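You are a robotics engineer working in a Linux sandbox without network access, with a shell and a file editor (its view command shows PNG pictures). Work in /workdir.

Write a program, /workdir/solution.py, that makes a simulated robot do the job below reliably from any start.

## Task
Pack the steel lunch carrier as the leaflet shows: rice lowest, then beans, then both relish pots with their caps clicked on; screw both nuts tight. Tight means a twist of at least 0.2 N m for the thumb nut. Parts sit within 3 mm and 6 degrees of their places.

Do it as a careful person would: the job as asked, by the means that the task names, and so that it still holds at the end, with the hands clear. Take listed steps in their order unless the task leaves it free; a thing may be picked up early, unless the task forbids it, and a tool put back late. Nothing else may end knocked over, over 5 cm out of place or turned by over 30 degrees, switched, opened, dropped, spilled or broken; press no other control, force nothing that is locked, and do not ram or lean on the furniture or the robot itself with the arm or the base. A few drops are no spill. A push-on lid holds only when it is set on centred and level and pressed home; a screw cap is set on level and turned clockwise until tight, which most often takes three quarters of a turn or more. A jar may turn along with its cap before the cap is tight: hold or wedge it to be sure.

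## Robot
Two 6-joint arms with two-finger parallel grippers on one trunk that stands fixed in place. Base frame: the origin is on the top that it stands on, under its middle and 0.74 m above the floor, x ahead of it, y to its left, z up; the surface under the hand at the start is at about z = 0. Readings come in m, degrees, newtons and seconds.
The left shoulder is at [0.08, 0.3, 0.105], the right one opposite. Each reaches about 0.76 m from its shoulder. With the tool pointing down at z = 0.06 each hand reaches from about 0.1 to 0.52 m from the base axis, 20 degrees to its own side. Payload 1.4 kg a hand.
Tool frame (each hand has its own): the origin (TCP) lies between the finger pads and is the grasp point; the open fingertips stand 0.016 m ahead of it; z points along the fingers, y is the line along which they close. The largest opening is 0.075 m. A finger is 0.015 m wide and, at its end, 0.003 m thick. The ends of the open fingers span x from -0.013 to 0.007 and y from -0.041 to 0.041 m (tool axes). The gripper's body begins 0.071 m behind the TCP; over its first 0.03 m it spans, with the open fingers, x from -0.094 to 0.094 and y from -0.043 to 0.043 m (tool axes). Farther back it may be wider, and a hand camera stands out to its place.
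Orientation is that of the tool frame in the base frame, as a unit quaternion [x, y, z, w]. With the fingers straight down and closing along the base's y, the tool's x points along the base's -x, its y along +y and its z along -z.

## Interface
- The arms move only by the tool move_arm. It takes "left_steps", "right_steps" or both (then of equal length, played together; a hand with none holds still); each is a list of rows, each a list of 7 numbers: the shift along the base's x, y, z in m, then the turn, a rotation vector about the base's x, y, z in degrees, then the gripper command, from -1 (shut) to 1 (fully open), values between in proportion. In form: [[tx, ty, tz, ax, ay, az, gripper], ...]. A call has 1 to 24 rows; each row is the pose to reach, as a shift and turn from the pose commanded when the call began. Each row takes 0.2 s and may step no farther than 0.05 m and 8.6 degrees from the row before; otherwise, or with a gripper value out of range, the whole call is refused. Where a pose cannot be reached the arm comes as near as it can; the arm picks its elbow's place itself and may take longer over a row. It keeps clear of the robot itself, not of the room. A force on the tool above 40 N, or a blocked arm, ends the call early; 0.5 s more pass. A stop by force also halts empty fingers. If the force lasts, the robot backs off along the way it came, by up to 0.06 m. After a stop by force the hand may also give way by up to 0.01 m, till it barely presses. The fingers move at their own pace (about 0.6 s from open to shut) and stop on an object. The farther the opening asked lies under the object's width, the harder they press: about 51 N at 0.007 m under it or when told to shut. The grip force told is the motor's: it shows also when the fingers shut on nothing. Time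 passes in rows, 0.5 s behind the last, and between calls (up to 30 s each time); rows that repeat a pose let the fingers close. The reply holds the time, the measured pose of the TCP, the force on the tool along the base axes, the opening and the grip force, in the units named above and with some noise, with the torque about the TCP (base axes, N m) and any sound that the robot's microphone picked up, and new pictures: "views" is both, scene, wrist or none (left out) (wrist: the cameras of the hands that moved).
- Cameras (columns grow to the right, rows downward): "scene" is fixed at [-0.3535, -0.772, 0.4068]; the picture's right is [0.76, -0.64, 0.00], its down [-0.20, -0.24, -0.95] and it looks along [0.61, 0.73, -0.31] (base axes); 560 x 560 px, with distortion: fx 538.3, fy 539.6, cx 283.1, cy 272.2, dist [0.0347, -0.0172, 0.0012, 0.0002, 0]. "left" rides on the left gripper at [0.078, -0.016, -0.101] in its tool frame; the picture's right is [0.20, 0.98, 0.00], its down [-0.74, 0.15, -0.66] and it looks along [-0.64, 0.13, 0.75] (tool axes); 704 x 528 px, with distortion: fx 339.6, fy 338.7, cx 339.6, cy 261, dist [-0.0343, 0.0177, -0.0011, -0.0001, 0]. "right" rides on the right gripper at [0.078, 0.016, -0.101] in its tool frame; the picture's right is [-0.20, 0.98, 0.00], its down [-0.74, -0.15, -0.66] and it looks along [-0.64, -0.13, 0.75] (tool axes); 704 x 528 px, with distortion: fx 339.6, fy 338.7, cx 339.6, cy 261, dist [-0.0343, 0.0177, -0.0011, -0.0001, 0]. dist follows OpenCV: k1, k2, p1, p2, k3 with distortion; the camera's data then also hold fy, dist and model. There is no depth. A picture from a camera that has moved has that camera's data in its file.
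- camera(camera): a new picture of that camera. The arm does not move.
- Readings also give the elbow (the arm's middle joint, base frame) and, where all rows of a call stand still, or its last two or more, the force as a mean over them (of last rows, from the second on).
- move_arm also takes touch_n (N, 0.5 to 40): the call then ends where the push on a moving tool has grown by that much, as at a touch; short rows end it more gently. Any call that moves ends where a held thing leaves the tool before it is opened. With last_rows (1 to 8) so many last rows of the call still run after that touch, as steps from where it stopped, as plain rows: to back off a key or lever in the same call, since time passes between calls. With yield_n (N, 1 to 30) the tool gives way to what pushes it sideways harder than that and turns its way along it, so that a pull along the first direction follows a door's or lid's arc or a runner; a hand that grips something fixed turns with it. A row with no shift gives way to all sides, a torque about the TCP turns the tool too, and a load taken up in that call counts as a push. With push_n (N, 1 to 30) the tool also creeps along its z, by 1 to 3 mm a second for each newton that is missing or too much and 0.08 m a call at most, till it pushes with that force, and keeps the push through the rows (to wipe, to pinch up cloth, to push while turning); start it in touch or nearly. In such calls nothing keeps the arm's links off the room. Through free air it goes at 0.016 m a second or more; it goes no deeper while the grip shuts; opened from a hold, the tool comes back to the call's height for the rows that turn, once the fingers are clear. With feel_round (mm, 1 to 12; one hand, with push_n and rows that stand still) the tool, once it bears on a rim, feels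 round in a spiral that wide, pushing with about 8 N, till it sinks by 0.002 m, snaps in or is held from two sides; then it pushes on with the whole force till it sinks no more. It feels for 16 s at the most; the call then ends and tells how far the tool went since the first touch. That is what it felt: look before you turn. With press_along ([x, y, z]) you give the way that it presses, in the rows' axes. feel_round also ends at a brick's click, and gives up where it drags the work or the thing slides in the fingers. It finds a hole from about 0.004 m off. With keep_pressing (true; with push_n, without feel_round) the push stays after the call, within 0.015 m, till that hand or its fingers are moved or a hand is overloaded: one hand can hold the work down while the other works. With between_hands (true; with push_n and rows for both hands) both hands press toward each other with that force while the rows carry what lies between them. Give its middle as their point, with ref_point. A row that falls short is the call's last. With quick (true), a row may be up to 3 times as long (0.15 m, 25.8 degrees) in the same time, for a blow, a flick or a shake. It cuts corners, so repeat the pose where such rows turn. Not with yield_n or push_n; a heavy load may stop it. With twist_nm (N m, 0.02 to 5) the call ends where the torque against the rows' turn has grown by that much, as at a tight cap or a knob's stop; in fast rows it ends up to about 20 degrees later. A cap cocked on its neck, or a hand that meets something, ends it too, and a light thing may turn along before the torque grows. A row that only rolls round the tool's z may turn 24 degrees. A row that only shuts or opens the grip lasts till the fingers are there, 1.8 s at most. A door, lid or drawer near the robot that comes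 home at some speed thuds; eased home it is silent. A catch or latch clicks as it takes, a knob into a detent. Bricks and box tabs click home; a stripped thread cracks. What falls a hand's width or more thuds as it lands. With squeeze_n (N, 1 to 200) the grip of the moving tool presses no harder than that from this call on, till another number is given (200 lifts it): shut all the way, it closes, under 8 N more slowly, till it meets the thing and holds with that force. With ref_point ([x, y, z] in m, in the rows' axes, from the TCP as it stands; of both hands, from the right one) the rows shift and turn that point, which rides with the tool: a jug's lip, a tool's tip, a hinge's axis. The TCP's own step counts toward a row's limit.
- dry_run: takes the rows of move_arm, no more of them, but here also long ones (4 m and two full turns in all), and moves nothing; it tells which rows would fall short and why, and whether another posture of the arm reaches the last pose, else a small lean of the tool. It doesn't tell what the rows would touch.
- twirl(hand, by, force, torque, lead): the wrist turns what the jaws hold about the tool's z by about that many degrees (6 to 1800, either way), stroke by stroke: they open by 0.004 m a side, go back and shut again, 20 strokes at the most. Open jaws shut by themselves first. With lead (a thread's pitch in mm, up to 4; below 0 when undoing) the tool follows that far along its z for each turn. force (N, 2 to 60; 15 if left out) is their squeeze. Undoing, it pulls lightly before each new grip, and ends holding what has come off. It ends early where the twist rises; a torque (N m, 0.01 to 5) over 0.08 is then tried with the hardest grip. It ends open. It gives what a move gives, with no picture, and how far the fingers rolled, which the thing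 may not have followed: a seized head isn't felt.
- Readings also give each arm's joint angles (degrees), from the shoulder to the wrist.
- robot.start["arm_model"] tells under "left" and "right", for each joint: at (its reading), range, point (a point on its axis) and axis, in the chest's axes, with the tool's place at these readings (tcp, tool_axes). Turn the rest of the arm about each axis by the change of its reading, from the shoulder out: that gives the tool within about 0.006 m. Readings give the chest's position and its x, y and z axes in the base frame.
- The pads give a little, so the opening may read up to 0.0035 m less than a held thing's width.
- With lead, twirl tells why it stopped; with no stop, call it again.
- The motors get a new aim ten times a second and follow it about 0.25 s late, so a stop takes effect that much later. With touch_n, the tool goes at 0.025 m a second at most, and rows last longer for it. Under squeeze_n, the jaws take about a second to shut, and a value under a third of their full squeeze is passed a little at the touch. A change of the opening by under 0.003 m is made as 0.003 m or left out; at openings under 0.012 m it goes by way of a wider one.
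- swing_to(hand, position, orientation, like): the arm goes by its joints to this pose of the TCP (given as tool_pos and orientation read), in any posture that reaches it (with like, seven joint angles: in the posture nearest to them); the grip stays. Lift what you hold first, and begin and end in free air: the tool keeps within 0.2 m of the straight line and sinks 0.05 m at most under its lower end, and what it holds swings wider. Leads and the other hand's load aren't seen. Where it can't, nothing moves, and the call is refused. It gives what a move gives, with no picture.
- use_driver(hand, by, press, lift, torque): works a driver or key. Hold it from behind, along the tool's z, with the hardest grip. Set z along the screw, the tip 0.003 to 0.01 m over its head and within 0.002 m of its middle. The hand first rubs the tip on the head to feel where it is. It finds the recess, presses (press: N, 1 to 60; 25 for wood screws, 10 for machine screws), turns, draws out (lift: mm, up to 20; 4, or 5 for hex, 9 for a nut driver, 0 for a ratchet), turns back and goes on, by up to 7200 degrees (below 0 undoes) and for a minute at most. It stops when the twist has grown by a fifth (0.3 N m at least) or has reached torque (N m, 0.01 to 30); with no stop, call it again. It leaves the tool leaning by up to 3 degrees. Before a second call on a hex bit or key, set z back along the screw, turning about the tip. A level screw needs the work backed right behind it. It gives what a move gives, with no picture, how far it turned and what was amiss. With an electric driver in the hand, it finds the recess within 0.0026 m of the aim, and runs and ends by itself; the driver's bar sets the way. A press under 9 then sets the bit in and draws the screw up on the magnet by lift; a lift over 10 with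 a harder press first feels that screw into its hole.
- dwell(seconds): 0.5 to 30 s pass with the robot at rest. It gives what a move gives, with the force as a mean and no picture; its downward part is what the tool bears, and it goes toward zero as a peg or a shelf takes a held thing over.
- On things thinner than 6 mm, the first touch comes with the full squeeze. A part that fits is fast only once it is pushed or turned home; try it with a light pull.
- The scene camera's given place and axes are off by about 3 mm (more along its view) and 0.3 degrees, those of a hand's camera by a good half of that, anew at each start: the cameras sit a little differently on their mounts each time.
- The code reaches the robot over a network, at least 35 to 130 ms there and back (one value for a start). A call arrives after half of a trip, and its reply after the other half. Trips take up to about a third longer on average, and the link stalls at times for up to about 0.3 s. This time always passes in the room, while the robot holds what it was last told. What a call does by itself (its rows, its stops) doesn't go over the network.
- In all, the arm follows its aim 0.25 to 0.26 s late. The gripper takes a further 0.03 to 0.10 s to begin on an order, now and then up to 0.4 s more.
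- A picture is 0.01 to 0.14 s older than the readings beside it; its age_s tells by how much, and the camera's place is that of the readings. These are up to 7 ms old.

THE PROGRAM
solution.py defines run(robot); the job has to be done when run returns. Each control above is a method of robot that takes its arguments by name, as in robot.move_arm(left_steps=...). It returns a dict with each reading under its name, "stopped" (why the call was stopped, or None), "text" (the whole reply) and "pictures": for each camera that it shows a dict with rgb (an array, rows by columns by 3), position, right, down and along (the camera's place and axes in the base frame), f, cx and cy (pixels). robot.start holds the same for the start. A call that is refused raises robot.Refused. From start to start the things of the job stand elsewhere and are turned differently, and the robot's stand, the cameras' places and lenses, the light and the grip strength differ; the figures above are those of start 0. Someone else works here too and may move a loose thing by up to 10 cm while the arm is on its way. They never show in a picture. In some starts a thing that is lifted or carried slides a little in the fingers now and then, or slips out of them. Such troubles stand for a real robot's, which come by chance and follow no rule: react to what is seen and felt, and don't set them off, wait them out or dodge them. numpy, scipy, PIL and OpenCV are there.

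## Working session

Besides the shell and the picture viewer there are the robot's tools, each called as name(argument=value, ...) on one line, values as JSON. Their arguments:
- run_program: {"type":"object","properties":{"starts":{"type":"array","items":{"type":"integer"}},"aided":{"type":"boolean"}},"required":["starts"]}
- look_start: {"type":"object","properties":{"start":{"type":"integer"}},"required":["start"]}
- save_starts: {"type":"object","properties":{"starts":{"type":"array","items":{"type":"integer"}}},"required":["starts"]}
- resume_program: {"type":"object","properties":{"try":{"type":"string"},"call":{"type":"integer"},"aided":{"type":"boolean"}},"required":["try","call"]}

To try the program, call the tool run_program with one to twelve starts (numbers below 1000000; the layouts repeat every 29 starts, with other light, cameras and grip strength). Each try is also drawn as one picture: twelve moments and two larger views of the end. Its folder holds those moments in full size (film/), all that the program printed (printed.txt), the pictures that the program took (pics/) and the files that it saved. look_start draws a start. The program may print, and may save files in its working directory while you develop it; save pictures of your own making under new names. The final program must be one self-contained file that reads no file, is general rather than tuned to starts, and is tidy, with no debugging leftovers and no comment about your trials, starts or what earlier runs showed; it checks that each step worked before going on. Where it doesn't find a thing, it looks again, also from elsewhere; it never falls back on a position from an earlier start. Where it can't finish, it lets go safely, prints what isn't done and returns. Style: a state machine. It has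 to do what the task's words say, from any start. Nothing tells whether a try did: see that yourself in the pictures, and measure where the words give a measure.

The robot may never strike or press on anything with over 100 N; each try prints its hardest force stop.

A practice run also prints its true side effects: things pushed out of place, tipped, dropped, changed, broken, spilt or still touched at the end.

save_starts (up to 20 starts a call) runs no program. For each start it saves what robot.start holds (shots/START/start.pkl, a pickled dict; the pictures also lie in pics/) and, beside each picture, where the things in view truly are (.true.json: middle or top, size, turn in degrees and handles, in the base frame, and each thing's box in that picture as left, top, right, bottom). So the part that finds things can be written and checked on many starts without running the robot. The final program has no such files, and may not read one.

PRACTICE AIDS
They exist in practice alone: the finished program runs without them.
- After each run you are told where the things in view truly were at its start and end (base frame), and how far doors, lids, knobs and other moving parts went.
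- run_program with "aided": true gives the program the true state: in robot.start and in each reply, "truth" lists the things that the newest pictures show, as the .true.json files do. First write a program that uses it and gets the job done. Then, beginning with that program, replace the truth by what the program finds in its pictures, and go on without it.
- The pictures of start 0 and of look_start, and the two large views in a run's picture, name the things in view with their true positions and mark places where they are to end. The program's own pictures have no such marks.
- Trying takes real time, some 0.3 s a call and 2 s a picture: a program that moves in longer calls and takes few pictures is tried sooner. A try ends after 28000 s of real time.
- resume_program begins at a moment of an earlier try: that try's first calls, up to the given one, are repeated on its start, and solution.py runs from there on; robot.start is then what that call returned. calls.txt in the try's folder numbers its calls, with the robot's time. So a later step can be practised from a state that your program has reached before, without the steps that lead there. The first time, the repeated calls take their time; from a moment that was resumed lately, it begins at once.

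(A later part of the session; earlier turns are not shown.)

```bash
cd /workdir/dev; cat src/d_arm.py
```

```text
# ---------------------------------------------------------------- moving an arm

class Trouble(Exception):
    """A step did not work."""


class Lost(Trouble):
    """The step's thing is not where it was thought to be."""


class CarrierLost(Trouble):
    """The carrier is not where it was thought to be."""


class Stuck(Trouble):
    """The load does not go into its place."""


class Arm:
    """Moves a hand through true poses, making up for the joints' friction and give.

    The trim is what the last picture showed the calibration to be off by, there. The joints are
    springs, so the hand exerts a force (to bear a load or to press) by being aimed beside its pose.
    """

    DRAG = vec(0.16, 0.22, 0.17, 0.21, 0.18, 0.17) * DEG
    PLAY = vec(0.12, 0, 0, 0, 0, 0) * DEG
    STIFFNESS = vec(80, 80, 80, 10, 10, 10) * 1000
    RAMP = 1.2 * DEG
    OPEN = 75.0
    BERTHS = (vec(12, 10, 52, 0), vec(6, 5, 30, 0), vec(2, 2, 5, 0))
    ELBOW_STOP = 154.0
    POST = np.array([(0, 0, z, 26) for z in range(0, 300, 20)])
    UPPER_ARM = np.array([(14, up, 48) for up in (3, 15, 28)] + [(5, up, 47) for up in range(45, 265, 20)])
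    HAND_BALLS = np.array([(-37, 2, -127, 36), (70, 21, -115, 14), (57, 8, -129, 9)] + [
        (x, side * y, z, radius) for side in SIDES
        for x, y, z, radius in ((-3, 51, -70, 4), (-54, 36, -72, 18), (-81, 45, -83, 7), (-3, 30, -11, 1))])

    def __init__(self, robot, side):
        self.robot, self.side = robot, side
        self.chain = Chain(robot.start, side)
        self.q, self.heard = self.chain.at, ""
        self.read(robot.start)
        self.opening = self.OPEN
        self.sag, self.trim = np.zeros(6), np.eye(4)
        self.force, self.force_point = np.zeros(3), np.zeros(3)
        self.load, self.hold, self.widths = None, np.eye(4), (0, 0)
        self.take_stand()

    def read(self, reply):
        joints = vec(*reply[self.side + "_joint angles"])[self.chain.real] * DEG
        exact = self.chain.solve(read_pose(reply, self.side), joints, true=False)
        self.motors = joints if exact is None else exact
        self.q = np.clip(self.q, self.motors - self.PLAY, self.motors + self.PLAY)
        self.width = reply[self.side + "_width"] * 1000
        self.twist = reply[self.side + "_torque"][2]
        self.heard += reply.get("heard", "")
        self.reply = reply

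    def take_stand(self):
        self.command = self.chain.tool_pose(self.motors, true=False)
        self.aim, self.way, self.lean = self.q, np.zeros(6), np.zeros(6)

    @property
    def pose(self):
        return self.trim @ self.chain.tool_pose(self.q)

    def give(self, q):
        """How far the joints must be aimed beside q for the hand to exert its force."""
        T, axes, points = self.chain.forward(q)
        return self.force @ self.chain.jacobian(place(T, self.force_point), axes, points)[:3] / self.STIFFNESS

    def solve(self, T):
        """Joint angles for a pose, found from a posture that faces its wrist."""
        facing = heading(place(T, (-44, 0, -180)) - self.chain.foot)
        swing, roll = vec(facing, wrap(facing - heading(T[:3, 1]) + 90)) * np.sign(self.chain.axes[0, 2])
        return self.chain.solve(T, vec(swing, 0, 80, 70, 90, roll) * DEG)

    def margin(self, *poses):
        return min(self.chain.margin(self.solve(T)) for T in poses)

    def leaned(self, T, margin=3.0):
        """The pose, with the fingers leaning outward as far as the joints need."""
        axis = unit(np.cross(T[:3, 3] - self.chain.foot, Z))
        leans = [nudged(T, np.r_[0, 0, 0, axis * lean * DEG]) for lean in range(0, 40, 2)]
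        return next((lean for lean in leans if self.margin(lean) > margin), T)

    def eased(self, T):
        """The pose, as far outward as the robot's body needs."""
        outward = unit((T[:3, 3] - self.chain.foot) * vec(1, 1, 0))
        poses = [self.leaned(shifted(T, outward * out), 1) for out in range(0, 25, 6)]
        return next((pose_ for pose_ in poses if self.margin(pose_) > 1 and self.room(self.solve(pose_)) > 9), poses[0])

    @staticmethod
    def strides(twist, step):
        return int(max(norm(twist[:3]) / step, norm(twist[3:]) / (min(step, 24) / 4 * DEG))) + 1

    def plan(self, poses, q, step=30.0):
        """Joint angles along straight lines through the poses; None where one is out of reach."""
        path, start = [], self.chain.tool_pose(q)
        for goal in (inverse(self.trim) @ T for T in poses):
            twist = between(start, goal)
            count = self.strides(twist, step)
            for i in range(1, count + 1):
                q = self.chain.solve(nudged(start, twist * i / count), q)
                if self.chain.margin(q) < 0.3:
                    return None
                path.append(q)
            start = goal
        return path

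    def rows(self, commands):
        twists = [between(self.command, T) for T in commands]
        return {self.side + "_steps": [[*map(float, np.r_[twist[:3] / 1000, twist[3:] / DEG]), 2 * self.opening / self.OPEN - 1]
                                       for twist in twists]}

    def send(self, commands, **options):
        """Run rows; tells whether they all ran."""
        self.read(self.robot.move_arm(**self.rows(commands), **options))
        self.command = commands[-1]
        stopped = self.reply["stopped"] or next((key for key in self.reply if "out of reach" in key), "")
        if stopped:
            self.take_stand()
        if self.load and not self.opening and ("left the tool" in stopped or not self.widths[0] <= self.width <= self.widths[1]):
            raise Lost(f"the {self.load.part.name} is not in the fingers")
        return not stopped

    def aimed(self, q):
        """The pose to command for these joint angles."""
        return self.chain.tool_pose(q + self.sag + self.lean + (self.DRAG + self.PLAY) * self.way, true=False)

    def play(self, path, touching=False, **options):
        """Play joint angles as rows; tells whether they all ran. In touch with something the sag is not learnt."""
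        self.way, commands = self.way * touching, [self.command]
        for q in path:
            self.way = np.clip(self.way + (q - self.aim) / (0.1 * DEG), -1, 1)
            change = self.give(q) - self.lean
            self.aim, self.lean = q, self.lean + change / max(1, np.abs(change).max() / self.RAMP)
            twist = between(commands[-1], self.aimed(q))
            count = int(max(norm(twist[:3]) / 45, norm(twist[3:]) / (8 * DEG))) + 1
            commands += [nudged(commands[-1], twist * i / count) for i in range(1, count + 1)]
        if not all(self.send(commands[first:first + 24], **options) for first in range(1, len(commands), 24)):
            return False
        if not touching:
            self.learn_sag()
        return True

    def learn_sag(self):
        """Learn from the last miss. A large sag that takes no force means that the robot has cut rows short at a limit."""
        if np.abs(self.sag).max() > DEG and norm(vec(*self.reply[self.side + "_contact_force"])) < 5:
            say('  rebase', self.sag / DEG)  #D
            self.sag = np.zeros(6)
            self.command = self.aimed(self.aim)
        error = self.aim - self.q
        self.sag = np.clip(self.sag + error * np.interp(np.abs(error) / DEG, (0.15, 0.6), (0.4, 0.9)), -2 * DEG, 2 * DEG)
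        self.aim = self.q

    def move(self, *poses, step=30.0, touching=False, **options):
        """Go along straight lines; only a move in touch with something may be stopped, and tells whether it ran."""
        path = self.plan(poses, self.aim, step)
        if path is None:
            raise Trouble(f"the {self.side} arm cannot reach there")
        return self.follow(path + path[-1:], touching, **options)

    def follow(self, path, touching=False, **options):
        ran = self.play(path, touching, **options)
        if not (ran or touching):
            raise Trouble(f"the {self.side} arm was stopped on its way")
        return ran

    def miss(self, goal, points=((0, 0, 0),)):
        """How far these points of the tool are from where the goal has them."""
        return place(self.pose, points) - place(goal, points)

    def settle(self, goal, within=0.7, points=((0, 0, 0),), tries=6):
        for _ in range(tries):
            if norm(self.miss(goal, points) * vec(1, 1, 0.6)).max() < within:
                break
            self.move(goal, step=15)

    def press(self, force, point):
        """Stay where the hand is, and exert this force at a point of the tool."""
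        self.force, self.force_point = force, point
        rows = int(np.abs(self.give(self.q) - self.lean).max() / self.RAMP) + 3
        return self.play([self.q] * rows, touching=True)

    def relax(self):
        self.press(np.zeros(3), self.force_point)

    def grip(self, opening, **options):
        self.opening = opening
        self.send([self.command] * 2, **options)

    def look(self):
        self.read(self.robot.dwell(seconds=0.5))
        picture = self.robot.camera(camera=self.side)["pictures"][self.side]
        view = View(picture, self.chain, self.q, self.width).hide_hand()
        view.slack = between(view.pose, self.trim @ view.pose)
        view.update()
        return view

    def room(self, q):
        """The gap that the robot, going by its motors, reckons between the hand and its own body."""
        T, axes, joints = self.chain.forward(q, true=False)
        balls = self.HAND_BALLS * vec(1, np.sign(self.chain.mount[1, 3]), 1, 1)
        up = unit(joints[2] - joints[1])
        upper_arm = joints[1] + self.UPPER_ARM[:, :2] @ np.array([np.cross(axes[1], up), up])
        body = np.vstack([np.c_[upper_arm, self.UPPER_ARM[:, 2]], np.r_[joints[0], 50], self.POST])
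        gaps = norm(place(T, balls[:, :3])[:, None] - body[:, :3]) - balls[:, 3:] - body[:, 3]
        return min(gaps.min(), 2 * (self.ELBOW_STOP - q[2] / DEG))

    def allows(self, T, spare):
        """Whether the robot itself would take the hand down to this pose, and this much nearer to the arm's foot."""
        q = self.solve(T)
        if self.room(q) > 20:
            return True
        stops = [*np.linspace(self.q, self.solve(self.eased(raised(T, 30))), 5)[1:], q]
        way = [self.chain.tool_pose(stop, true=False) for stop in stops]
        way.append(shifted(way[-1], spare * unit(self.chain.foot - T[:3, 3])))
        return "fall short" not in self.robot.dry_run(**self.rows(way))["text"]

    def clearance(self, T, opening, obstacles, hold=None):
        """The least gap between the obstacles and the hand at pose T, with its load if that is held at hold."""
        points = place(inverse(T), obstacles[:, :3])
        near = norm(points - vec(-10, 0, -50)) < 200
        bodies = [(points[near], planes) for planes in hand_hulls(round(opening), round(self.chain.mount[1, 3]))]
        if hold is not None:
            bodies.append((place(inverse(hold), points[near]), self.load.part.planes))
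        return min(((inner @ planes[:, :3].T + planes[:, 3]).max(1) - obstacles[near, 3]).min(initial=50) for inner, planes in bodies)

    def gaps(self, T, q, obstacles):
        """How far the hand and its load keep from the obstacles, the robot's body, the board, and a tilt that spills."""
        lowest, tilt = place(T, box((-7, 7), (-40, 40), (15,)))[:, 2].min(), 0
        if self.load:
            lowest = min(lowest, place(T @ self.hold, self.load.part.beads[:, :3])[:, 2].min())
            tilt = tilt_of(T @ self.hold) * (1 if self.load.part in (POT, *TINS) else 0.4)
        clearance = self.clearance(T, max(self.width, self.opening), obstacles, self.hold if self.load else None)
        return vec(clearance, self.room(q), lowest - BOARD_TOP, 25 - tilt)

    def swing(self, first, last):
        """Joint angles evenly between two postures."""
        poses = [self.chain.tool_pose(q) for q in np.linspace(first, last, 6)]
        count = max(self.strides(5 * between(a, b), 12) for a, b in zip(poses, poses[1:]))
        return list(np.linspace(first, last, count + 1))

    def exits(self, q, free):
        """The free ways from a posture up and outward, each with its cost."""
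        T, found = self.chain.tool_pose(q), [(0, [q])]
        outward = unit((T[:3, 3] - self.chain.foot) * vec(1, 1, 0))
        for out, rise in itertools.product((0, 20, 45), (15, 30, 50, 80, 110, 140, 170, 200)):
            way = T[2, 3] + rise < 290 and self.plan([self.leaned(shifted(T, Z * rise + outward * out))], q, 12)
            if way and all(map(free, way)):
                found.append((rise + out, [q] + way))
        return found

    def travel(self, goal, obstacles):
        """Go to a pose by the shortest free way: out of the present pose, round the arm's foot, and in to the goal."""
        self.trim = np.eye(4)
        last = self.solve(goal)
        if self.chain.margin(last) < 0.3:
            raise Trouble(f"the {self.side} arm cannot reach there")
        ends = [(T, self.gaps(T, q, obstacles)) for T, q in ((self.pose, self.q), (goal, last))]

        def keeps(berth, q):
            T = self.chain.tool_pose(q)
            needed = [gaps - 2 + vec(0.3, 0.3, 1, 0.3) * max(0, norm((T - end)[:2, 3]) - 15) for end, gaps in ends]
            return (self.gaps(T, q, obstacles) >= np.min(needed + [berth], 0)).all()

        def ways(free):
            yield [self.q], [last]
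            pairs = itertools.product(self.exits(self.q, free), self.exits(last, free))
            for (_, out), (_, back) in sorted(pairs, key=lambda pair: pair[0][0] + pair[1][0]):
                yield out, back

        for berth in self.BERTHS:
            free = functools.partial(keeps, berth)
            for out, back in ways(free):
                across = self.swing(out[-1], back[-1])
                if all(free(q) for first in range(4) for q in across[first::4]):
                    say('  narrow', berth) if berth[0] < 10 else 0  #D
                    return self.follow([q for leg in (out, across, back[::-1]) for q in leg[:0:-2][::-1]] + [last])
        raise Trouble(f"the {self.side} arm has no free way there")
```

```bash
cd /workdir/dev; cat src/g_grips.py src/h_hands.py
```

```text
# ---------------------------------------------------------------- choosing a grip

def pinch(point, yaw, pitch, floor):
    """The hand that pinches a part at point, with its fingertips at the height floor."""
    return hand_pose(point, yaw, pitch) @ pose((0, 0, (point[2] - floor - 16.5) / np.cos(pitch * DEG)))


@dataclass
class Grip:
    """Where and how a part is held: the opening before, the widths while held, and its weight."""

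    spots: list
    floor: float
    pitches: tuple
    opening: float
    widths: tuple
    weight: float
    squeeze: float = 200.0
    lift: float = 30.0

    def hands(self, pitches=()):
        return [pinch(point, yaw, pitch, self.floor) for pitch in pitches or self.pitches for point, yaw in self.spots]


def wall_grip(weight):
    spots = [(place(upright((0, 0, 41), side * turn), -side * Y * RIM_RADIUS), side * turn)
             for turn in (12, -12, 24) for side in (1, -1)]
    return Grip(spots, 36, (28, 34, 40), 18, (0.6, 6), weight)


GRIPS = {RICE: wall_grip(2.5), BEANS: wall_grip(2.5), RELISH: wall_grip(1.2),
         LID: Grip([(Z * 6.5, 0)], 2.2, (12, 20, 28, 35), 30, (13, 20), 0.5),
         POT: Grip([(Z * 12, 0)], 8, (0, 5, 35, 30, 40), 45, (33, 40), 0.3, squeeze=25),
         CAP: Grip([(Z * 5.5, 0)], 2, (8, 3, 32, 26), 45, (33, 40), 0.05, squeeze=20),
         BAR: Grip([((-7, 0, 39.4), 0)], 27, (28, 20, 35), 28, (9, 16), 0.9),
         NUT: Grip([(Z * 11, 0)], 4, (20, 16, 24, 12), 33, (21, 28), 0.1, squeeze=30),
         SPOON: Grip([(Z * 120, 0)], 110, (15, 8, 22), 18, (0.3, 12), 0.2, lift=45),
         FORK: Grip([(Z * 120, 0)], 110, (15, 22, 30, 8), 18, (0.3, 12), 0.2, lift=45)}


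def spare_hands(part):
    """Hand poses that serve only to move a part that stands close to the arm's foot."""
    hands = GRIPS[part].hands((0, -12, -17, -22, -27))
    return hands + [shifted(hand, 4 * X) for hand in hands if part in (POT, CAP, NUT)]


def ease(arm, grip, T, obstacles, heights):
    """How far a hand pose, raised to these heights, keeps from the joints' limits, the robot's body and the obstacles."""
    least = 9.0
    for height in heights:
        q = arm.solve(raised(T, height))
        least = min(least, arm.chain.margin(q))
        if least < -6:
            return -np.inf
        gaps = [arm.clearance(raised(T, height), opening, obstacles) for opening in (grip.opening, np.mean(grip.widths))]
        least = min(least, 0.6 * arm.room(q), 1.5 * min(gaps))
    return least - abs(q[5]) / 4


def turns(arm, part, T, hand, obstacles, heights=(0, 30)):
    """The turns that leave a part at pose T the same, each with its ease for this hand pose, the easiest first."""
    poses = [T @ upright((0, 0, 0), turn) for turn in np.arange(0, 360, part.period or 8)]
    rated = [(ease(arm, GRIPS[part], turned @ hand, obstacles, heights), turned) for turned in poses]
    return sorted(rated, key=lambda option: -option[0])


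def drawn_up(arm, part, T, hand, height):
    """The hand that holds a part this high above pose T; cutlery is turned in its hole as far as the joints need."""
    if part not in CUTLERY:
        return arm.eased(raised(T @ hand, height))
    poses = [raised(T @ upright((0, 0, 0), angle) @ hand, height) for angle in (0, 15, -15, 30, -30, 45, -45, 60, -60)]
    return next((above for above in poses if arm.margin(above) > 4), poses[0])


def suited_hands(arm, part, T, obstacles, heights):
    """The hand poses that suit a part's goal nearly as well as any does, the best first."""
    rated = [(min(turns(arm, part, T, hand, obstacles, heights)[0][0], 5.5), hand) for hand in GRIPS[part].hands()]
    rated.sort(key=lambda option: -option[0])
    say('  suited', [(round(e, 1), round(180 - tilt_of(h))) for e, h in rated[:5]])  #D
    return [hand for rating, hand in rated if rating > max(rated[0][0] - 1.5, -2)]


def first_grasp(arm, things, hands, obstacles, failed, least):
    """A thing, turned as it is to be taken, and the first of these hand poses with which the arm gets at it."""
    def fresh(T):
        return all(norm(between(T, old) * vec(1, 1, 1, 60, 60, 60)) > 6 for old in failed)

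    options = []
    for hand, thing in itertools.product(hands, things):
        rated = turns(arm, thing.part, thing.pose, hand, obstacles(thing), (0, 10 if thing.part in (POT, *CUTLERY) else 30))
        options += [(rating, thing, T, hand) for rating, T in rated if fresh(T @ hand)][:3]
        if any(option[0] > 5.5 for option in options):
            break
    options = sorted(options, key=lambda option: -option[0])[:8]
    for spare, (rating, thing, T, hand) in itertools.product((6, 2), options):
        if rating > least and arm.margin(T @ hand) > 0.7 and arm.allows(T @ hand, spare):
            say('  grasp', thing.part.name, rating, T[:3, 3], 'pitch', 180 - tilt_of(hand), 'yaw', wrap(heading((T @ hand)[:3, 1]) - 90))  #D
            thing.pose = T
            return thing, hand
    return None


def widest_arc(arm, nut, hand, obstacles):
    """The first and last yaw of the longest clockwise stroke with this hand pose, for a nut that ends at this point."""
    def free(yaw):
        return ease(arm, GRIPS[NUT], upright(nut, yaw) @ hand, obstacles, (-1, 14)) > 2.5

    run = max([list(run) for usable, run in itertools.groupby(range(220, -140, -5), free) if usable], key=len, default=[])
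    if len(run) < 8:
        raise Trouble("the hand has no room to turn the nut")
    spare = max(len(run) - 25, 0) // 2
    return run[spare], run[-1 - spare]


# ---------------------------------------------------------------- handling things by sight

class Hands(World):
    """Takes, carries and sets things, each time after a close look that trims the arm."""

    CLOSE = leeway(1.5, 1.5, 0.5, 0.3)
    NEARING = (12, 9, 6, 4, 3, 2, 2)

    def close_look(self, arm):
        view = self.look(arm)
        view.spread = self.CLOSE
        if arm.load:
            self.see_load(arm, view)
        return view

    @staticmethod
    def trim(arm, view):
        arm.trim = view.tool @ inverse(arm.chain.tool_pose(view.q))
        if arm.load:
            arm.load.pose = view.tool @ arm.hold

    def see_load(self, arm, view):
        """Fit how the load sits in the fingers; that it has slid is believed only where it fits clearly better so."""
        load, held, fits = arm.load, view.tool @ arm.hold, []
        load.outline = join(load.part.outline, *load.part.foot)
        pinched = place(inverse(arm.hold), (0, 0, 5))
        firm, slid = (leeway(0.5, 0.7, 0.5, 0.3), leeway(1, 5, 6, 0.3)) if load.part in CUTLERY else (leeway(0.7, 0.7, 0.7, 1.5), leeway(4, 4, 6, 4))
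        for spread, bonus, along in ((firm, 0.06, 0), (slid, 0, 0), (slid, 0, -4), (slid, 0, 4))[:4 if load.part is BAR else 2]:
            load.expect(held @ pose(X * along), spread, pinched)
            fits.append((fit_alone(view, load, self.NEARING) + bonus, load.pose))
        if max(quality for quality, _ in fits) < load.part.least:
            for drop, tip in itertools.product((0, 5, 10), (-8, 0, 8)):
                load.expect(turned_about(view.tool[:3, 3], view.tool[:3, 1] * tip * DEG) @ raised(held, -drop), slid, pinched)
                fits.append((fit_alone(view, load, self.NEARING[1:]) - 0.05, load.pose))
        _, load.pose = max(fits[:1] + [option for option in fits if option[0] > load.part.least], key=lambda option: option[0])
        arm.hold = inverse(view.tool) @ load.pose
        say('   load', [round(float(q), 2) for q, _ in fits[:2]], len(fits), between(held, load.pose) * D6, arm.width)  #D

    def see_loose(self, arm, thing):
        """Look at a standing thing from close by."""
        view = self.close_look(arm)
        thing.outline = thing.part.outline
        thing.expect(thing.pose, leeway(3, 0.1, 0.05, 8 if thing.part in CUTLERY else 2) if tilt_of(thing.pose) < 0.5 else leeway(3, 2, 2, 2))
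        quality = fit([view], thing, self.NEARING)
        say('   loose', quality, between(thing.expected, thing.pose) * D6, view.slack * D6); drawn(view, [thing], f'p{arm.robot.n}')  #D
        if quality < 0.85 * thing.part.least or norm(view.slack[:3]) > 6:
            thing.pose = thing.expected
            raise Lost(f"the {thing.part.name} is not where it was")
        self.trim(arm, view)

    def carrier(self, spread):
        """The frame with all that is packed in it, as one thing."""
        top = max(thing.at[2] for thing in self.packed if thing.part in (FRAME, *TINS))
        shown = [thing for thing in self.packed if thing.part is not LID or thing.at[2] > top]
        outline = join(*[moved(thing.outline, inverse(self.frame.pose) @ thing.pose) for thing in shown])
        return Thing(Part("carrier", outline), self.frame.pose, spread)

    def move_carrier(self, T):
        shift = T @ inverse(self.frame.pose)
        for thing in self.packed:
            thing.pose = tidy_pose(place(shift, thing.at), (shift @ thing.pose)[:3, :3])

    def see_carrier(self, arm, base):
        """Look at the carrier, then at the one thing in it that is to bear the load."""
        first, fits = self.close_look(arm), []
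        for spread, needed in ((leeway(0.7, 0.05, 0.03, 0.2), 0), (leeway(4, 0.05, 0.03, 4), 0.12)):
            view, carrier = copy.copy(first), self.carrier(spread)
            adjust([(view, carrier)], self.NEARING)
            hits, count = tally([view], carrier)
            fits.append(((hits + 5) / (count + 20) - needed, view, carrier))
            say('   carrier', fits[-1][0], count, between(self.frame.pose, carrier.pose)[[0, 1, 5]] * D6[[0, 1, 5]], view.slack * D6, chance(view, carrier))  #D
        quality, view, carrier = max(fits, key=lambda option: option[0])
        drawn(view, [carrier] + [arm.load] * bool(arm.load), f'p{arm.robot.n}')  #D
        if quality < 0.25 or norm(view.slack[:3]) > 7:
            raise CarrierLost("the carrier is not where it was")
        self.move_carrier(carrier.pose)
        base.expect(base.pose, leeway(0.5, 0.1, 0.03, 0.3))
        fit_alone(view, base, (4, 3, 2, 2))
        say('   base', between(base.expected, base.pose) * D6)  #D
        self.trim(arm, view)
        return view

    def find_carrier(self, arm):
        """Look for the carrier from the arm's own side, keeping a load upright."""
        pitch = 180 - tilt_of(arm.hold) if arm.load else 25
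        side = np.sign(arm.chain.foot[1])
        for x, y in ((240, 190), (300, 160), (200, 230)):
            spot = vec(self.frame.at[0] * 0.3 + x * 0.7, self.frame.at[1] + side * y, 170)
            try:
                view = self.look_from(arm, (spot, heading(self.frame.at - spot), pitch))
            except Lost:
                raise
            except Trouble:
                continue
            carrier = self.carrier(STANDING)
            shown = carrier.outline[view.unblocked(view.trace(carrier.outline, carrier.pose)[0])]
            view.blockers = [arm.load] if arm.load else []
            found = [Thing(Part("carrier", shown), T) for T, _ in
                     search([view], thinned(shown, 120), carrier.pose, 111, 3, np.arange(-20, 21, 4), most=3)]
            quality, carrier = max([(fit_alone(view, seen, self.NEARING), seen) for seen in found], key=lambda option: option[0], default=(0, None))
            say('  find carrier', quality, carrier and between(self.frame.pose, carrier.pose) * D6); drawn(view, [carrier] * bool(carrier), f'p{arm.robot.n}')  #D
            if quality > 0.4 and tally([view], carrier)[0] > 60:
                return self.move_carrier(carrier.pose)
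        raise CarrierLost("the carrier was not found")

    def take(self, arm, thing, hand):
        """Look at a thing from just above, and shut the fingers on it."""
        grip = GRIPS[thing.part]
        goal = thing.pose @ hand
        arm.move(raised(goal, 12), goal, step=12)
        arm.settle(goal, 0.9)
        if norm(arm.miss(goal)) > 3:
            raise Trouble(f"the fingers do not get round the {thing.part.name}")
        arm.load, arm.widths, arm.hold = thing, grip.widths, inverse(hand)
        arm.grip(0, squeeze_n=grip.squeeze)
        say('  shut', arm.width, arm.reply[arm.side + '_finger_force'], between(goal, arm.pose) * D6)  #D
        arm.hold = pose(place(inverse(arm.pose), goal[:3, 3]) * vec(1, 0, 1)) @ inverse(hand)

    def lift(self, arm, goal):
        arm.force, arm.force_point = Z * GRIPS[arm.load.part].weight, place(arm.hold, Z * 15)
        arm.move(goal, step=10)
        self.close_look(arm)

    @staticmethod
    def let_go(arm):
        """Ease off, open, and rise clear of what was held."""
        thing = arm.load
        arm.relax()
        thing.pose, thing.outline = arm.pose @ arm.hold, thing.part.outline
        arm.grip(GRIPS[thing.part].opening)
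        arm.load = None
        arm.move(arm.leaned(raised(arm.pose, 25), 1), step=10)

    def stand(self, arm, spot, hand):
        """Stand the load, taken with this hand pose, at a free spot; one that hangs lower or askew is let down less far."""
        thing = arm.load
        goal = spot @ hand
        goal = raised(goal, spot[2, 3] + thing.part.beads[:, 2].min() - place(goal @ arm.hold, thing.part.beads[:, :3])[:, 2].min())
        self.go(arm, drawn_up(arm, thing.part, goal @ arm.hold, inverse(arm.hold), GRIPS[thing.part].lift))
        arm.move(raised(goal, 4), step=12)
        arm.move(raised(goal, -3), step=3, touching=True)
        self.let_go(arm)
        thing.pose = upright((*thing.at[:2], spot[2, 3]), yaw_of(thing.pose))

    def free_spot(self, arm, thing, hands):
        """A free spot among the surveyed things where the arm gets at a thing with all these hand poses, turned for the first."""
        area, hull, obstacles = self.AREAS[arm.side], self.floors[arm], self.obstacles(thing)
        spots = [shifted(area, (x, y, 0)) for x in range(-150, 151, 10) for y in range(-150, 151, 10)]
        spots = [T for T in spots if cv2.pointPolygonTest(hull, tuple(T[:2, 3]), False) > 0]
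        planes = thing.part.planes[:-2]
        gaps = [(place(inverse(T), obstacles[:, :3]) @ planes[:, :3].T + planes[:, 3]).max(1).min() for T in spots]
        roomy = [T for T, gap in zip(spots, gaps) if gap > min(14, max(gaps) - 1) and gap > 5]
        options = []
        for T in sorted(roomy, key=lambda T: abs(norm(T[:3, 3] - arm.chain.foot) - 220))[:30]:
            rated = [turns(arm, thing.part, T, hand, obstacles)[0] for hand in hands]
            options.append((min(rating for rating, _ in rated), rated[0][1]))
            if options[-1][0] > 7:
                break
        rating, spot = max(options, key=lambda option: option[0], default=(0, None))
        say('  spot', len(roomy), len(options), rating, spot is not None and spot[:3, 3])  #D
        if rating <= 0:
            raise Trouble(f"there is no free spot for the {thing.part.name}")
        return spot

    def find(self, arm, thing):
        """Look for a thing that was moved or dropped: from here, from above its last place, then from all round."""
        others = [other for other in self.things if other is not thing]
        above = [((*thing.at[:2] + shift, 170), heading(thing.at - arm.chain.foot), 0) for shift in (vec(20, 0), vec(0, 60), vec(0, -60))]
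        for number, viewpoint in enumerate([None] + above + self.VIEWPOINTS[arm.side]):
            try:
                view = self.look_from(arm, viewpoint) if viewpoint else self.look(arm)
            except Trouble:
                continue
            view.blockers = others
            for level in (BOARD_TOP, 0)[:1 + bool(number)]:
                around = upright((*thing.at[:2], level), yaw_of(thing.pose))
                for seen in spot([view], thing.part, around, 120 if number < 4 else 200, 4, 32 if number < 2 else 88):
                    if all(norm(seen.at - other.at) > 20 + 40 * (thing.part in TINS) for other in others):
                        say('  found', thing.part.name, number, level, seen.at, yaw_of(seen.pose), support([view], seen)); drawn(view, [seen], f'p{arm.robot.n}')  #D
                        thing.expect(upright(seen.at, yaw_of(seen.pose)), STANDING)
                        return
        raise Trouble(f"the {thing.part.name} was not found")
```

```bash
cd /workdir/dev; cat src/i_packer.py
```

```text
# ---------------------------------------------------------------- the job

@dataclass(eq=False)
class Step:
    """One part to pack, at a spot on what an earlier step packed (or on the frame).

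    It begins to fit in at the height entry above its spot, with the points given by tips,
    and is brought there at the height over. A step that tightens names the step that set its nut on.
    """

    name: str
    side: str
    part: Part
    spot: tuple
    entry: float = 0.0
    over: float = 0.0
    on: "Step" = None
    tips: tuple = ((0, 0, 0),)
    tightens: "Step" = None
    thing: Thing = None
    done: bool = False


def leaflet():
    """The steps in the leaflet's order. One nut alone would lever the bar up, so both are run down before either is tightened."""
    def tin(part, level):
        z = PLATE_TOP + level * TIER
        return Step(part.name, "left", part, (0, 0, z), ROD_TOP - EAR_BOTTOM - z, ROD_TOP + 15 - z,
                    tips=[(side * ROD_X, 0, EAR_BOTTOM) for side in SIDES])

    def lid(step):
        return Step(f"lid of the {step.name}", "left", LID, (0, 0, LID_SEAT), 9, max(ROD_TOP + 15 - step.spot[2] - LID_SEAT, 30), step)

    rice, beans, relish = (tin(part, level) for level, part in enumerate(TINS))
    places = dict(zip(("left", "right"), SIDES))
    pots = [Step(f"{name} relish pot", "right", POT, (side * SEAT_X, 0, SEAT_TOP), 3, 55, relish) for name, side in places.items()]
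    caps = [Step(f"cap of the {pot.name}", "right", CAP, (0, 0, CAP_SEAT), 7, 38, pot) for pot in pots]
    bar = Step(BAR.name, "right", BAR, (0, 0, BAR_SEAT), ROD_TOP - BAR_SEAT, 33, tips=[(side * ROD_X, 0, 0) for side in SIDES])
    nuts = [Step(f"{name} thumb nut", "right", NUT, (side * ROD_X, 0, THREAD_START), 7, 21) for name, side in places.items()]
    twists = [Step(f"{word} of the {nut.name}", "right", NUT, (*nut.spot[:2], NUT_SEAT), tightens=nut)
              for word in ("tightening", "second tightening") for nut in nuts[::-1]]
    cutlery = [Step(part.name, "right", part, (side * SOCKET_X, SOCKET_Y, PLATE_TOP), SOCKET_TOP - PLATE_TOP, 70)
               for part, side in zip(CUTLERY, SIDES)]
    return [rice, lid(rice), beans, lid(beans), relish, *pots, *caps, lid(relish), bar, *nuts, *twists, *cutlery]


class Packer(Hands):
    """The state machine: each state does its part, checks it, and returns the next state."""

    RESTS = {"left": ((250, 290, 170), -10, 10), "right": ((240, -330, 195), -10, 15)}
    MOST_TROUBLES = 10
    SIDESTEPS = ((0, 0, 0), (0, 0, 0), (1.3, 0, 0), (-1.3, 0, 0), (0, 1.3, 0), (0, -1.3, 0))
    NUT_GAP, STIFF, TIGHT = 1.0, 0.13, 0.33

    def __init__(self, robot):
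        super().__init__(robot)
        self.robot, self.steps, self.step, self.arm = robot, leaflet(), None, self.right
        self.hand = self.origin = self.aside = self.spot = self.arc = None
        self.troubles, self.jams, self.failed, self.idle_twists = 0, 0, [], []

    def run(self, state):
        while state:
            say('>', state.__name__, self.robot.n)  #D
            try:
                state = state()
            except (Trouble, self.robot.Refused) as trouble:
                state = self.recover(trouble, state)

    def recover(self, trouble, state):
        """The state that mends a trouble."""
        print(f"{self.step.name if self.step else 'survey'}: {trouble}")
        say('TROUBLE', trouble, self.robot.n)  #D
        self.troubles += 1
        if state in (self.give_up, self.finish):
            return self.finish if state == self.give_up else self.report
        if self.troubles > self.MOST_TROUBLES or state == self.look_round:
            return self.give_up
        if state == self.seek:
            return self.look_round
        if self.step is None:
            return self.survey_all
        if isinstance(trouble, Lost):
            return self.seek
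        if isinstance(trouble, CarrierLost):
            return self.seek_carrier
        if isinstance(trouble, Stuck):
            return self.back_off
        if state in (self.pick, self.grasp_nut) and not self.arm.load:
            self.failed.append(self.step.thing.pose @ self.hand)
        return self.start_over

    # ---- helpers

    @property
    def base(self):
        return self.step.on.thing if self.step.on else self.frame

    @property
    def seat(self):
        """The pose at which the step's thing is to end."""
        return self.base.pose @ self.spot

    def goal(self, height=0.0):
        """The hand's pose with the load this high above its seat; after a jam, a little to one side."""
        sidestep = self.SIDESTEPS[self.jams % len(self.SIDESTEPS)]
        return shifted(self.seat, Z * height + sidestep) @ inverse(self.arm.hold)

    def misses(self, height):
        return self.arm.miss(self.goal(height), place(self.arm.hold, self.step.tips))

    def near_seat(self, *but):
        """The obstacles round the step's seat."""
        return self.obstacles(*but, {CAP: self.base, NUT: self.frame}.get(self.step.part))

    def at_seat(self, thing, within=12):
        return norm((thing.at - self.seat[:3, 3])[:2]) < within

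    def sits(self, thing):
        error = between(self.seat, thing.pose)
        return self.at_seat(thing, 3) and error[2] < 3 and norm(error[3:]) < 6 * DEG

    def rest(self, arm):
        self.go(arm, arm.leaned(hand_pose(*self.RESTS[arm.side])))

    def see_packed(self):
        """Whether the step's thing shows at or just above its seat."""
        thing, fits = self.step.thing, []
        last = thing.pose
        thing.pose, thing.outline = self.seat, thing.part.outline
        view = self.see_carrier(self.arm, self.base)
        seated, astray = (leeway(0.7, 1, 1, 3), leeway(1, 4, 4, 4)) if thing.part in (NUT, *CUTLERY) else (leeway(1.5, 1, 1, 0.3), leeway(4, 4, 4, 4))
        for height, spread, bonus in ((0, seated, 0.12), (0, astray, 0), (6, astray, 0)):
            thing.expect(raised(self.seat, height), spread)
            quality = fit_alone(view, thing, self.NEARING[1:])
            fits.append(((quality + bonus) * (bonus > 0 or thing.at[2] > self.seat[2, 3] - 1.5), thing.pose))
        quality, thing.pose = max(fits, key=lambda option: option[0])
        say('  PLACED', self.step.name, [round(float(q), 2) for q, _ in fits], between(self.seat, thing.pose) * D6, truth(self, thing)); drawn(view, [thing], f'q{self.robot.n}')  #D
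        if quality < 0.4:
            thing.pose = last
        return quality >= 0.4

    # ---- states: the survey and the choice of a step

    def survey_all(self):
        self.forget(self.troubles)
        self.survey_board()
        self.survey_frame(self.left)
        self.rest(self.left)
        self.go(self.right, self.right.leaned(hand_pose((380, -290, 190), 0, 15)))
        self.survey_tray()
        self.survey_frame(self.right)
        return self.next_step

    def next_step(self):
        checkpoint(self)  #D
        step = next((step for step in self.steps if not step.done), None)
        if step is None:
            return self.finish
        say('=====', step.name)  #D
        self.step, self.spot = step, pose(step.spot)
        self.troubles, self.jams, self.failed = 0, 0, []
        if step.tightens:
            step.thing = step.tightens.thing
        return self.start_over

    def start_over(self):
        """Get the step's arm ready with an empty hand, and the other one out of its way."""
        arm = getattr(self, self.step.side)
        if arm is not self.arm:
            self.rest(self.arm)
        self.arm = arm
        if arm.load:
            return self.release if self.at_seat(arm.load) and self.misses(0)[:, 2].mean() < 4 else self.put_back
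        return self.grasp_nut if self.step.part is NUT and self.step.thing in self.packed else self.choose

    # ---- states: taking a thing

    def choose(self):
        """Choose the thing and the grip; a thing that cannot be gripped well where it stands is moved first."""
        step, arm = self.step, self.arm
        things = [step.thing] if step.thing else [t for t in self.things if t.part is step.part and t not in self.packed]
        hands = suited_hands(arm, step.part, self.seat, self.near_seat(*things), (0, min(step.entry + 15, step.over)))
        nearest_first = sorted(things, key=lambda thing: norm(thing.at - arm.chain.foot))
        ways = [(things, hands)] + [([thing], spare_hands(step.part)) for thing in nearest_first if hands and step.part not in CUTLERY]
        for least, (choice, poses) in itertools.product((2.5, -2), ways):
            grasp = first_grasp(arm, choice, poses, self.obstacles, self.failed, least)
            if grasp:
                self.aside = None if poses is hands else self.free_spot(arm, grasp[0], (grasp[1], hands[0]))
                step.thing, self.hand = grasp
                return self.pick
        self.failed.clear()
        raise Trouble(f"the {step.name} cannot be gripped")

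    def pick(self):
        arm, thing, grip = self.arm, self.step.thing, GRIPS[self.step.part]
        arm.opening = grip.opening
        self.go(arm, arm.eased(raised(thing.pose @ self.hand, 30)))
        self.see_loose(arm, thing)
        self.take(arm, thing, self.hand)
        if self.at_seat(thing):
            self.lift(arm, raised(arm.pose, max(self.seat[2, 3] + self.step.entry + 12 - thing.at[2], 10)))
        else:
            self.origin = thing.pose
            self.lift(arm, drawn_up(arm, thing.part, arm.pose @ arm.hold, inverse(arm.hold), grip.lift))
        return self.carry if self.aside is None else self.put_aside

    def put_aside(self):
        self.stand(self.arm, self.aside, self.hand)
        return self.choose

    def put_back(self):
        """Stand the load where it was taken, to grip it anew."""
        arm = self.arm
        if self.at_seat(arm.load):
            self.rise()
        rating, spot = turns(arm, arm.load.part, self.origin, self.hand, self.obstacles(arm.load))[0]
        self.stand(arm, spot if rating > 0 or arm.load.part in CUTLERY else self.free_spot(arm, arm.load, [self.hand]), self.hand)
        return self.choose

    # ---- states: setting it in

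    def carry(self):
        """Bring the load over its seat, turned the way that suits the arm best."""
        step, arm = self.step, self.arm
        seat, hand, obstacles = self.base.pose @ pose(step.spot), inverse(arm.hold), self.near_seat(step.thing)
        if step.part is NUT:
            self.arc = widest_arc(arm, seat[:3, 3] + Z * (NUT_SEAT - THREAD_START), hand, obstacles)
            rating, seat = 0, upright(seat[:3, 3], self.arc[0])
        else:
            rating, seat = turns(arm, step.part, seat, hand, obstacles, (0, min(step.entry + 15, step.over)))[0]
        say('  carry', rating)  #D
        if rating < -3:
            raise Trouble(f"the {step.name} has slid in the fingers")
        self.spot = inverse(self.base.pose) @ seat
        self.go(arm, arm.leaned(self.goal(step.over)))
        self.see_carrier(arm, self.base)
        return self.line_up

    def line_up(self):
        """Take a second look where that shows more, and settle just above where the load fits in."""
        step, arm = self.step, self.arm
        if step.part is BAR:
            above = self.goal(step.over)
            arm.move(above, arm.leaned(shifted(above, 22 * above[:3, 1] * -np.sign(arm.chain.mount[1, 3]) + 20 * np.cross(Z, above[:3, 1]))), step=15)
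            self.see_carrier(arm, self.base)
            arm.move(self.goal(step.over - 3), step=12)
        elif step.part in (*TINS, LID):
            arm.move(self.goal(step.entry + 12), step=15)
            self.see_carrier(arm, self.base)
        arm.move(self.goal(step.entry + 4), step=12)
        arm.settle(self.goal(step.entry + 4), 0.6, place(arm.hold, step.tips), 8)
        say('  set', self.misses(step.entry + 4).ravel())  #D
        if norm(self.misses(step.entry + 4)).max() > 3.5:
            raise Stuck(f"something is in the way of the {step.name}")
        return self.lower

    def lower(self):
        """Let the load down and press it lightly home; the arm's lag tells where it stands on something."""
        step, arm = self.step, self.arm
        arm.heard = ""
        stages = [(step.entry - 12, 3), (step.entry - 32, 6), (8, 12)]
        for height, pace in [stage for stage in stages if 4 < stage[0] <= step.entry - 12]:
            arm.move(self.goal(height), step=pace, touching=True)
            say('  down', height, self.misses(height).ravel(), force(arm))  #D
            if self.misses(height)[:, 2].mean() > 6:
                raise Stuck(f"the {step.name} does not go in")
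        arm.move(self.goal(-2), step=3, touching=True)
        for push in (4, 8):
            if self.misses(0)[:, 2].mean() > 2:
                say('  push', self.misses(0).ravel(), force(arm))  #D
                arm.press(-Z * push, place(arm.hold, Z * 8))
        say('  down 0', self.misses(0).ravel(), force(arm))  #D
        if self.misses(0)[:, 2].mean() > 3.5:
            raise Stuck(f"the {step.name} does not go home")
        return {CAP: self.press_cap, NUT: self.run_nut_down}.get(step.part, self.release)

    def rise(self):
        """Draw the load straight up out of its seat."""
        arm = self.arm
        arm.force = Z * GRIPS[self.step.part].weight
        arm.move(raised(arm.pose, max(self.step.entry + 10 - self.misses(0)[:, 2].mean(), 5)), step=8, touching=True)

    def back_off(self):
        self.rise()
        self.jams += 1
        return {2: self.seek_carrier, 6: self.put_back}.get(self.jams, self.carry)

    def press_cap(self):
        """Press the cap harder and harder until it snaps on."""
        arm = self.arm
        arm.grip(0, squeeze_n=45)
        for push in range(12, 40, 3):
            pressed = arm.press(-Z * push, place(arm.hold, Z * 8))
            say('  press', push, self.misses(0).ravel(), force(arm), arm.width)  #D
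            if "snap" in arm.heard or not pressed:
                break
        arm.relax()
        return self.release

    def release(self):
        self.let_go(self.arm)
        if self.step.part in (POT, CAP):
            self.arm.move(self.arm.leaned(raised(self.arm.pose, self.step.over - 20), 1), step=15)
        return self.inspect

    def inspect(self):
        """See that the thing sits in its seat; one that does not is taken up again."""
        step, arm, thing = self.step, self.arm, self.step.thing
        shows = self.see_packed()
        if not (shows and self.sits(thing)):
            self.go(arm, arm.leaned(turned_about(thing.at, Z * 25 * DEG * np.sign(arm.q[5] * arm.chain.axes[0, 2])) @ raised(arm.pose, 15)))
            if not (self.see_packed() or shows):
                raise Lost(f"the {step.part.name} does not show in its place")
        if step.part is NUT and thing not in self.packed:
            self.packed.append(thing)
        if step.part is CAP and "snap" not in arm.heard:
            raise Trouble(f"the {step.name} has not clicked")
        if step.part is not CAP and not self.sits(thing):
            raise Trouble(f"the {step.part.name} does not sit in its place")
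        play = (thing.at - self.seat[:3, 3]) * vec(1, 1, 0) * (step.part in (LID, POT))
        thing.pose = shifted(self.base.pose @ pose(self.spot[:3, 3]), play)
        if thing not in self.packed:
            self.packed.append(thing)
        step.done = True
        return self.next_step

    # ---- states: the nuts

    def grasp_nut(self):
        """Grip a nut that is on its rod, at the beginning of a stroke."""
        arm, nut = self.arm, self.step.thing
        self.hand = GRIPS[NUT].hands()[len(self.failed) % len(GRIPS[NUT].pitches)]
        self.arc = widest_arc(arm, place(self.frame.pose, (*self.step.spot[:2], NUT_SEAT)), self.hand, self.near_seat(nut))
        arm.opening = GRIPS[NUT].opening
        self.go(arm, arm.leaned(raised(upright(nut.at, self.arc[0]) @ self.hand, 25)))
        view = self.see_carrier(arm, self.frame)
        nut.expect(upright(nut.at, self.arc[0]), leeway(1, 0.5, 0.05, 0.05))
        quality = fit_alone(view, nut, self.NEARING[2:])
        say('  nut', quality, between(nut.expected, nut.pose) * D6, self.arc)  #D
        if quality < 0.8 * NUT.least:
            raise CarrierLost("the nut does not show on its rod")
        self.take(arm, nut, self.hand)
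        return self.tighten_nut if self.step.tightens else self.run_nut_down

    def stroke(self, axis, first, last, pace, **options):
        """Swing the hand round a nut's axis, by pace degrees a row; tells whether it ran without a stop by twist."""
        yaws = np.linspace(first, last, int(np.ceil(abs(last - first) / pace)) + 1)[1:]
        hands = [upright(axis, yaw) @ inverse(self.arm.hold) for yaw in (*yaws, last)]
        ran = self.arm.move(*hands, touching=not self.arm.opening, **options)
        if not ran and "torque" not in (self.arm.reply["stopped"] or ""):
            raise Trouble("the hand was stopped while it turned the nut")
        return ran

    def grip_anew(self, axis, yaw, squeeze):
        self.arm.grip(GRIPS[NUT].opening)
        self.stroke(axis, yaw, self.arc[0], 5.5)
        self.arm.grip(0, squeeze_n=squeeze)

    def run_nut_down(self):
        """Press the nut into its thread, and turn it down to just above the bar."""
        arm, (first, last) = self.arm, self.arc
        start = min(self.step.thing.at[2] - self.frame.at[2], THREAD_START)
        axis = np.r_[(arm.pose @ arm.hold)[:2, 3], self.frame.at[2] + start]
        degrees = max(start - NUT_SEAT - self.NUT_GAP, 0.1) / THREAD_LEAD * 360
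        count = int(np.ceil(degrees / (first - last)))
        last = first - degrees / count
        say('  run down', self.arc, start, count)  #D
        self.spot = pose((*self.step.spot[:2], NUT_SEAT + self.NUT_GAP))
        for number in range(count):
            if number:
                self.grip_anew(axis, last, GRIPS[NUT].squeeze)
            arm.force = -Z * 3 * (number < 2)
            ran = self.stroke(axis, first, last, 5.5, twist_nm=0.2)
            say('   stroke', number, between(upright(axis, last), arm.pose @ arm.hold) * D6, arm.twist, arm.width) if number % 5 == 0 or not ran else 0  #D
            if not ran:
                break
            self.idle_twists.append(arm.twist)
            if arm.force.any():
                arm.relax()
            axis[2] -= THREAD_LEAD * (first - last) / 360
        return self.release

    def tighten_nut(self):
        """Turn the nut slowly, and by small steps once it grows stiff, until it bears the twist beyond the arm's own friction."""
        arm, (first, last) = self.arm, self.arc
        axis = np.r_[(arm.pose @ arm.hold)[:2, 3], self.step.thing.at[2]]
        arm.grip(0, squeeze_n=200)
        yaw, stiff, turned, friction = first, True, 0, np.clip(np.median(self.idle_twists or [0]), 0.04, 0.2)
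        while turned < 4 * 360:
            if yaw - last < 10:
                self.grip_anew(axis, yaw, 200)
                yaw = first
            by = 4 if stiff else min(24, yaw - last)
            ran = self.stroke(axis, yaw, yaw - by, 3, twist_nm=self.TIGHT + 0.1)
            say('   twist', turned, by, ran, between(upright(axis, yaw - by), arm.pose @ arm.hold) * D6, arm.twist, arm.width)  #D
            if not ran or arm.twist - friction > self.TIGHT:
                return self.release
            yaw, stiff, turned = yaw - by, arm.twist - friction > self.STIFF, turned + by
            axis[2] = max(axis[2] - THREAD_LEAD * by / 360, self.seat[2, 3])
        raise Trouble("the nut does not get tight")

    # ---- states: mending and ending

    def seek(self):
        """The step's thing was moved or has left the fingers; near its seat it may have fallen into it."""
        arm, thing = self.arm, self.step.thing
        thing.outline = thing.part.outline
        if arm.load:
            thing.pose, arm.load, arm.force = arm.pose @ arm.hold, None, np.zeros(3)
            arm.grip(GRIPS[thing.part].opening)
            arm.move(arm.leaned(raised(arm.pose, 25), 1), step=10)
        if self.at_seat(thing, 60):
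            self.go(arm, arm.leaned(self.goal(self.step.over + 15)))
            if self.see_packed():
                return self.inspect
        return self.look_round

    def look_round(self):
        self.find(self.arm, self.step.thing)
        return self.start_over

    def seek_carrier(self):
        self.find_carrier(self.arm)
        if self.arm.load:
            return self.carry
        if self.step.thing and self.step.thing not in self.packed:
            self.step.thing.pose = self.seat
        return self.start_over

    def give_up(self):
        """Set down what is in the hand."""
        if self.arm.load:
            if self.step.thing in self.packed or self.at_seat(self.arm.load) and self.misses(0)[:, 2].mean() < self.step.entry:
                self.let_go(self.arm)
            else:
                self.put_back()
        return self.finish

    def finish(self):
        self.rest(self.arm)
        return self.report

    def report(self):
        missing = [step.name for step in self.steps if not step.done]
        print("Not done: " + ", ".join(missing) if missing else "The lunch carrier is packed.")
        say('END', missing)  #D
```

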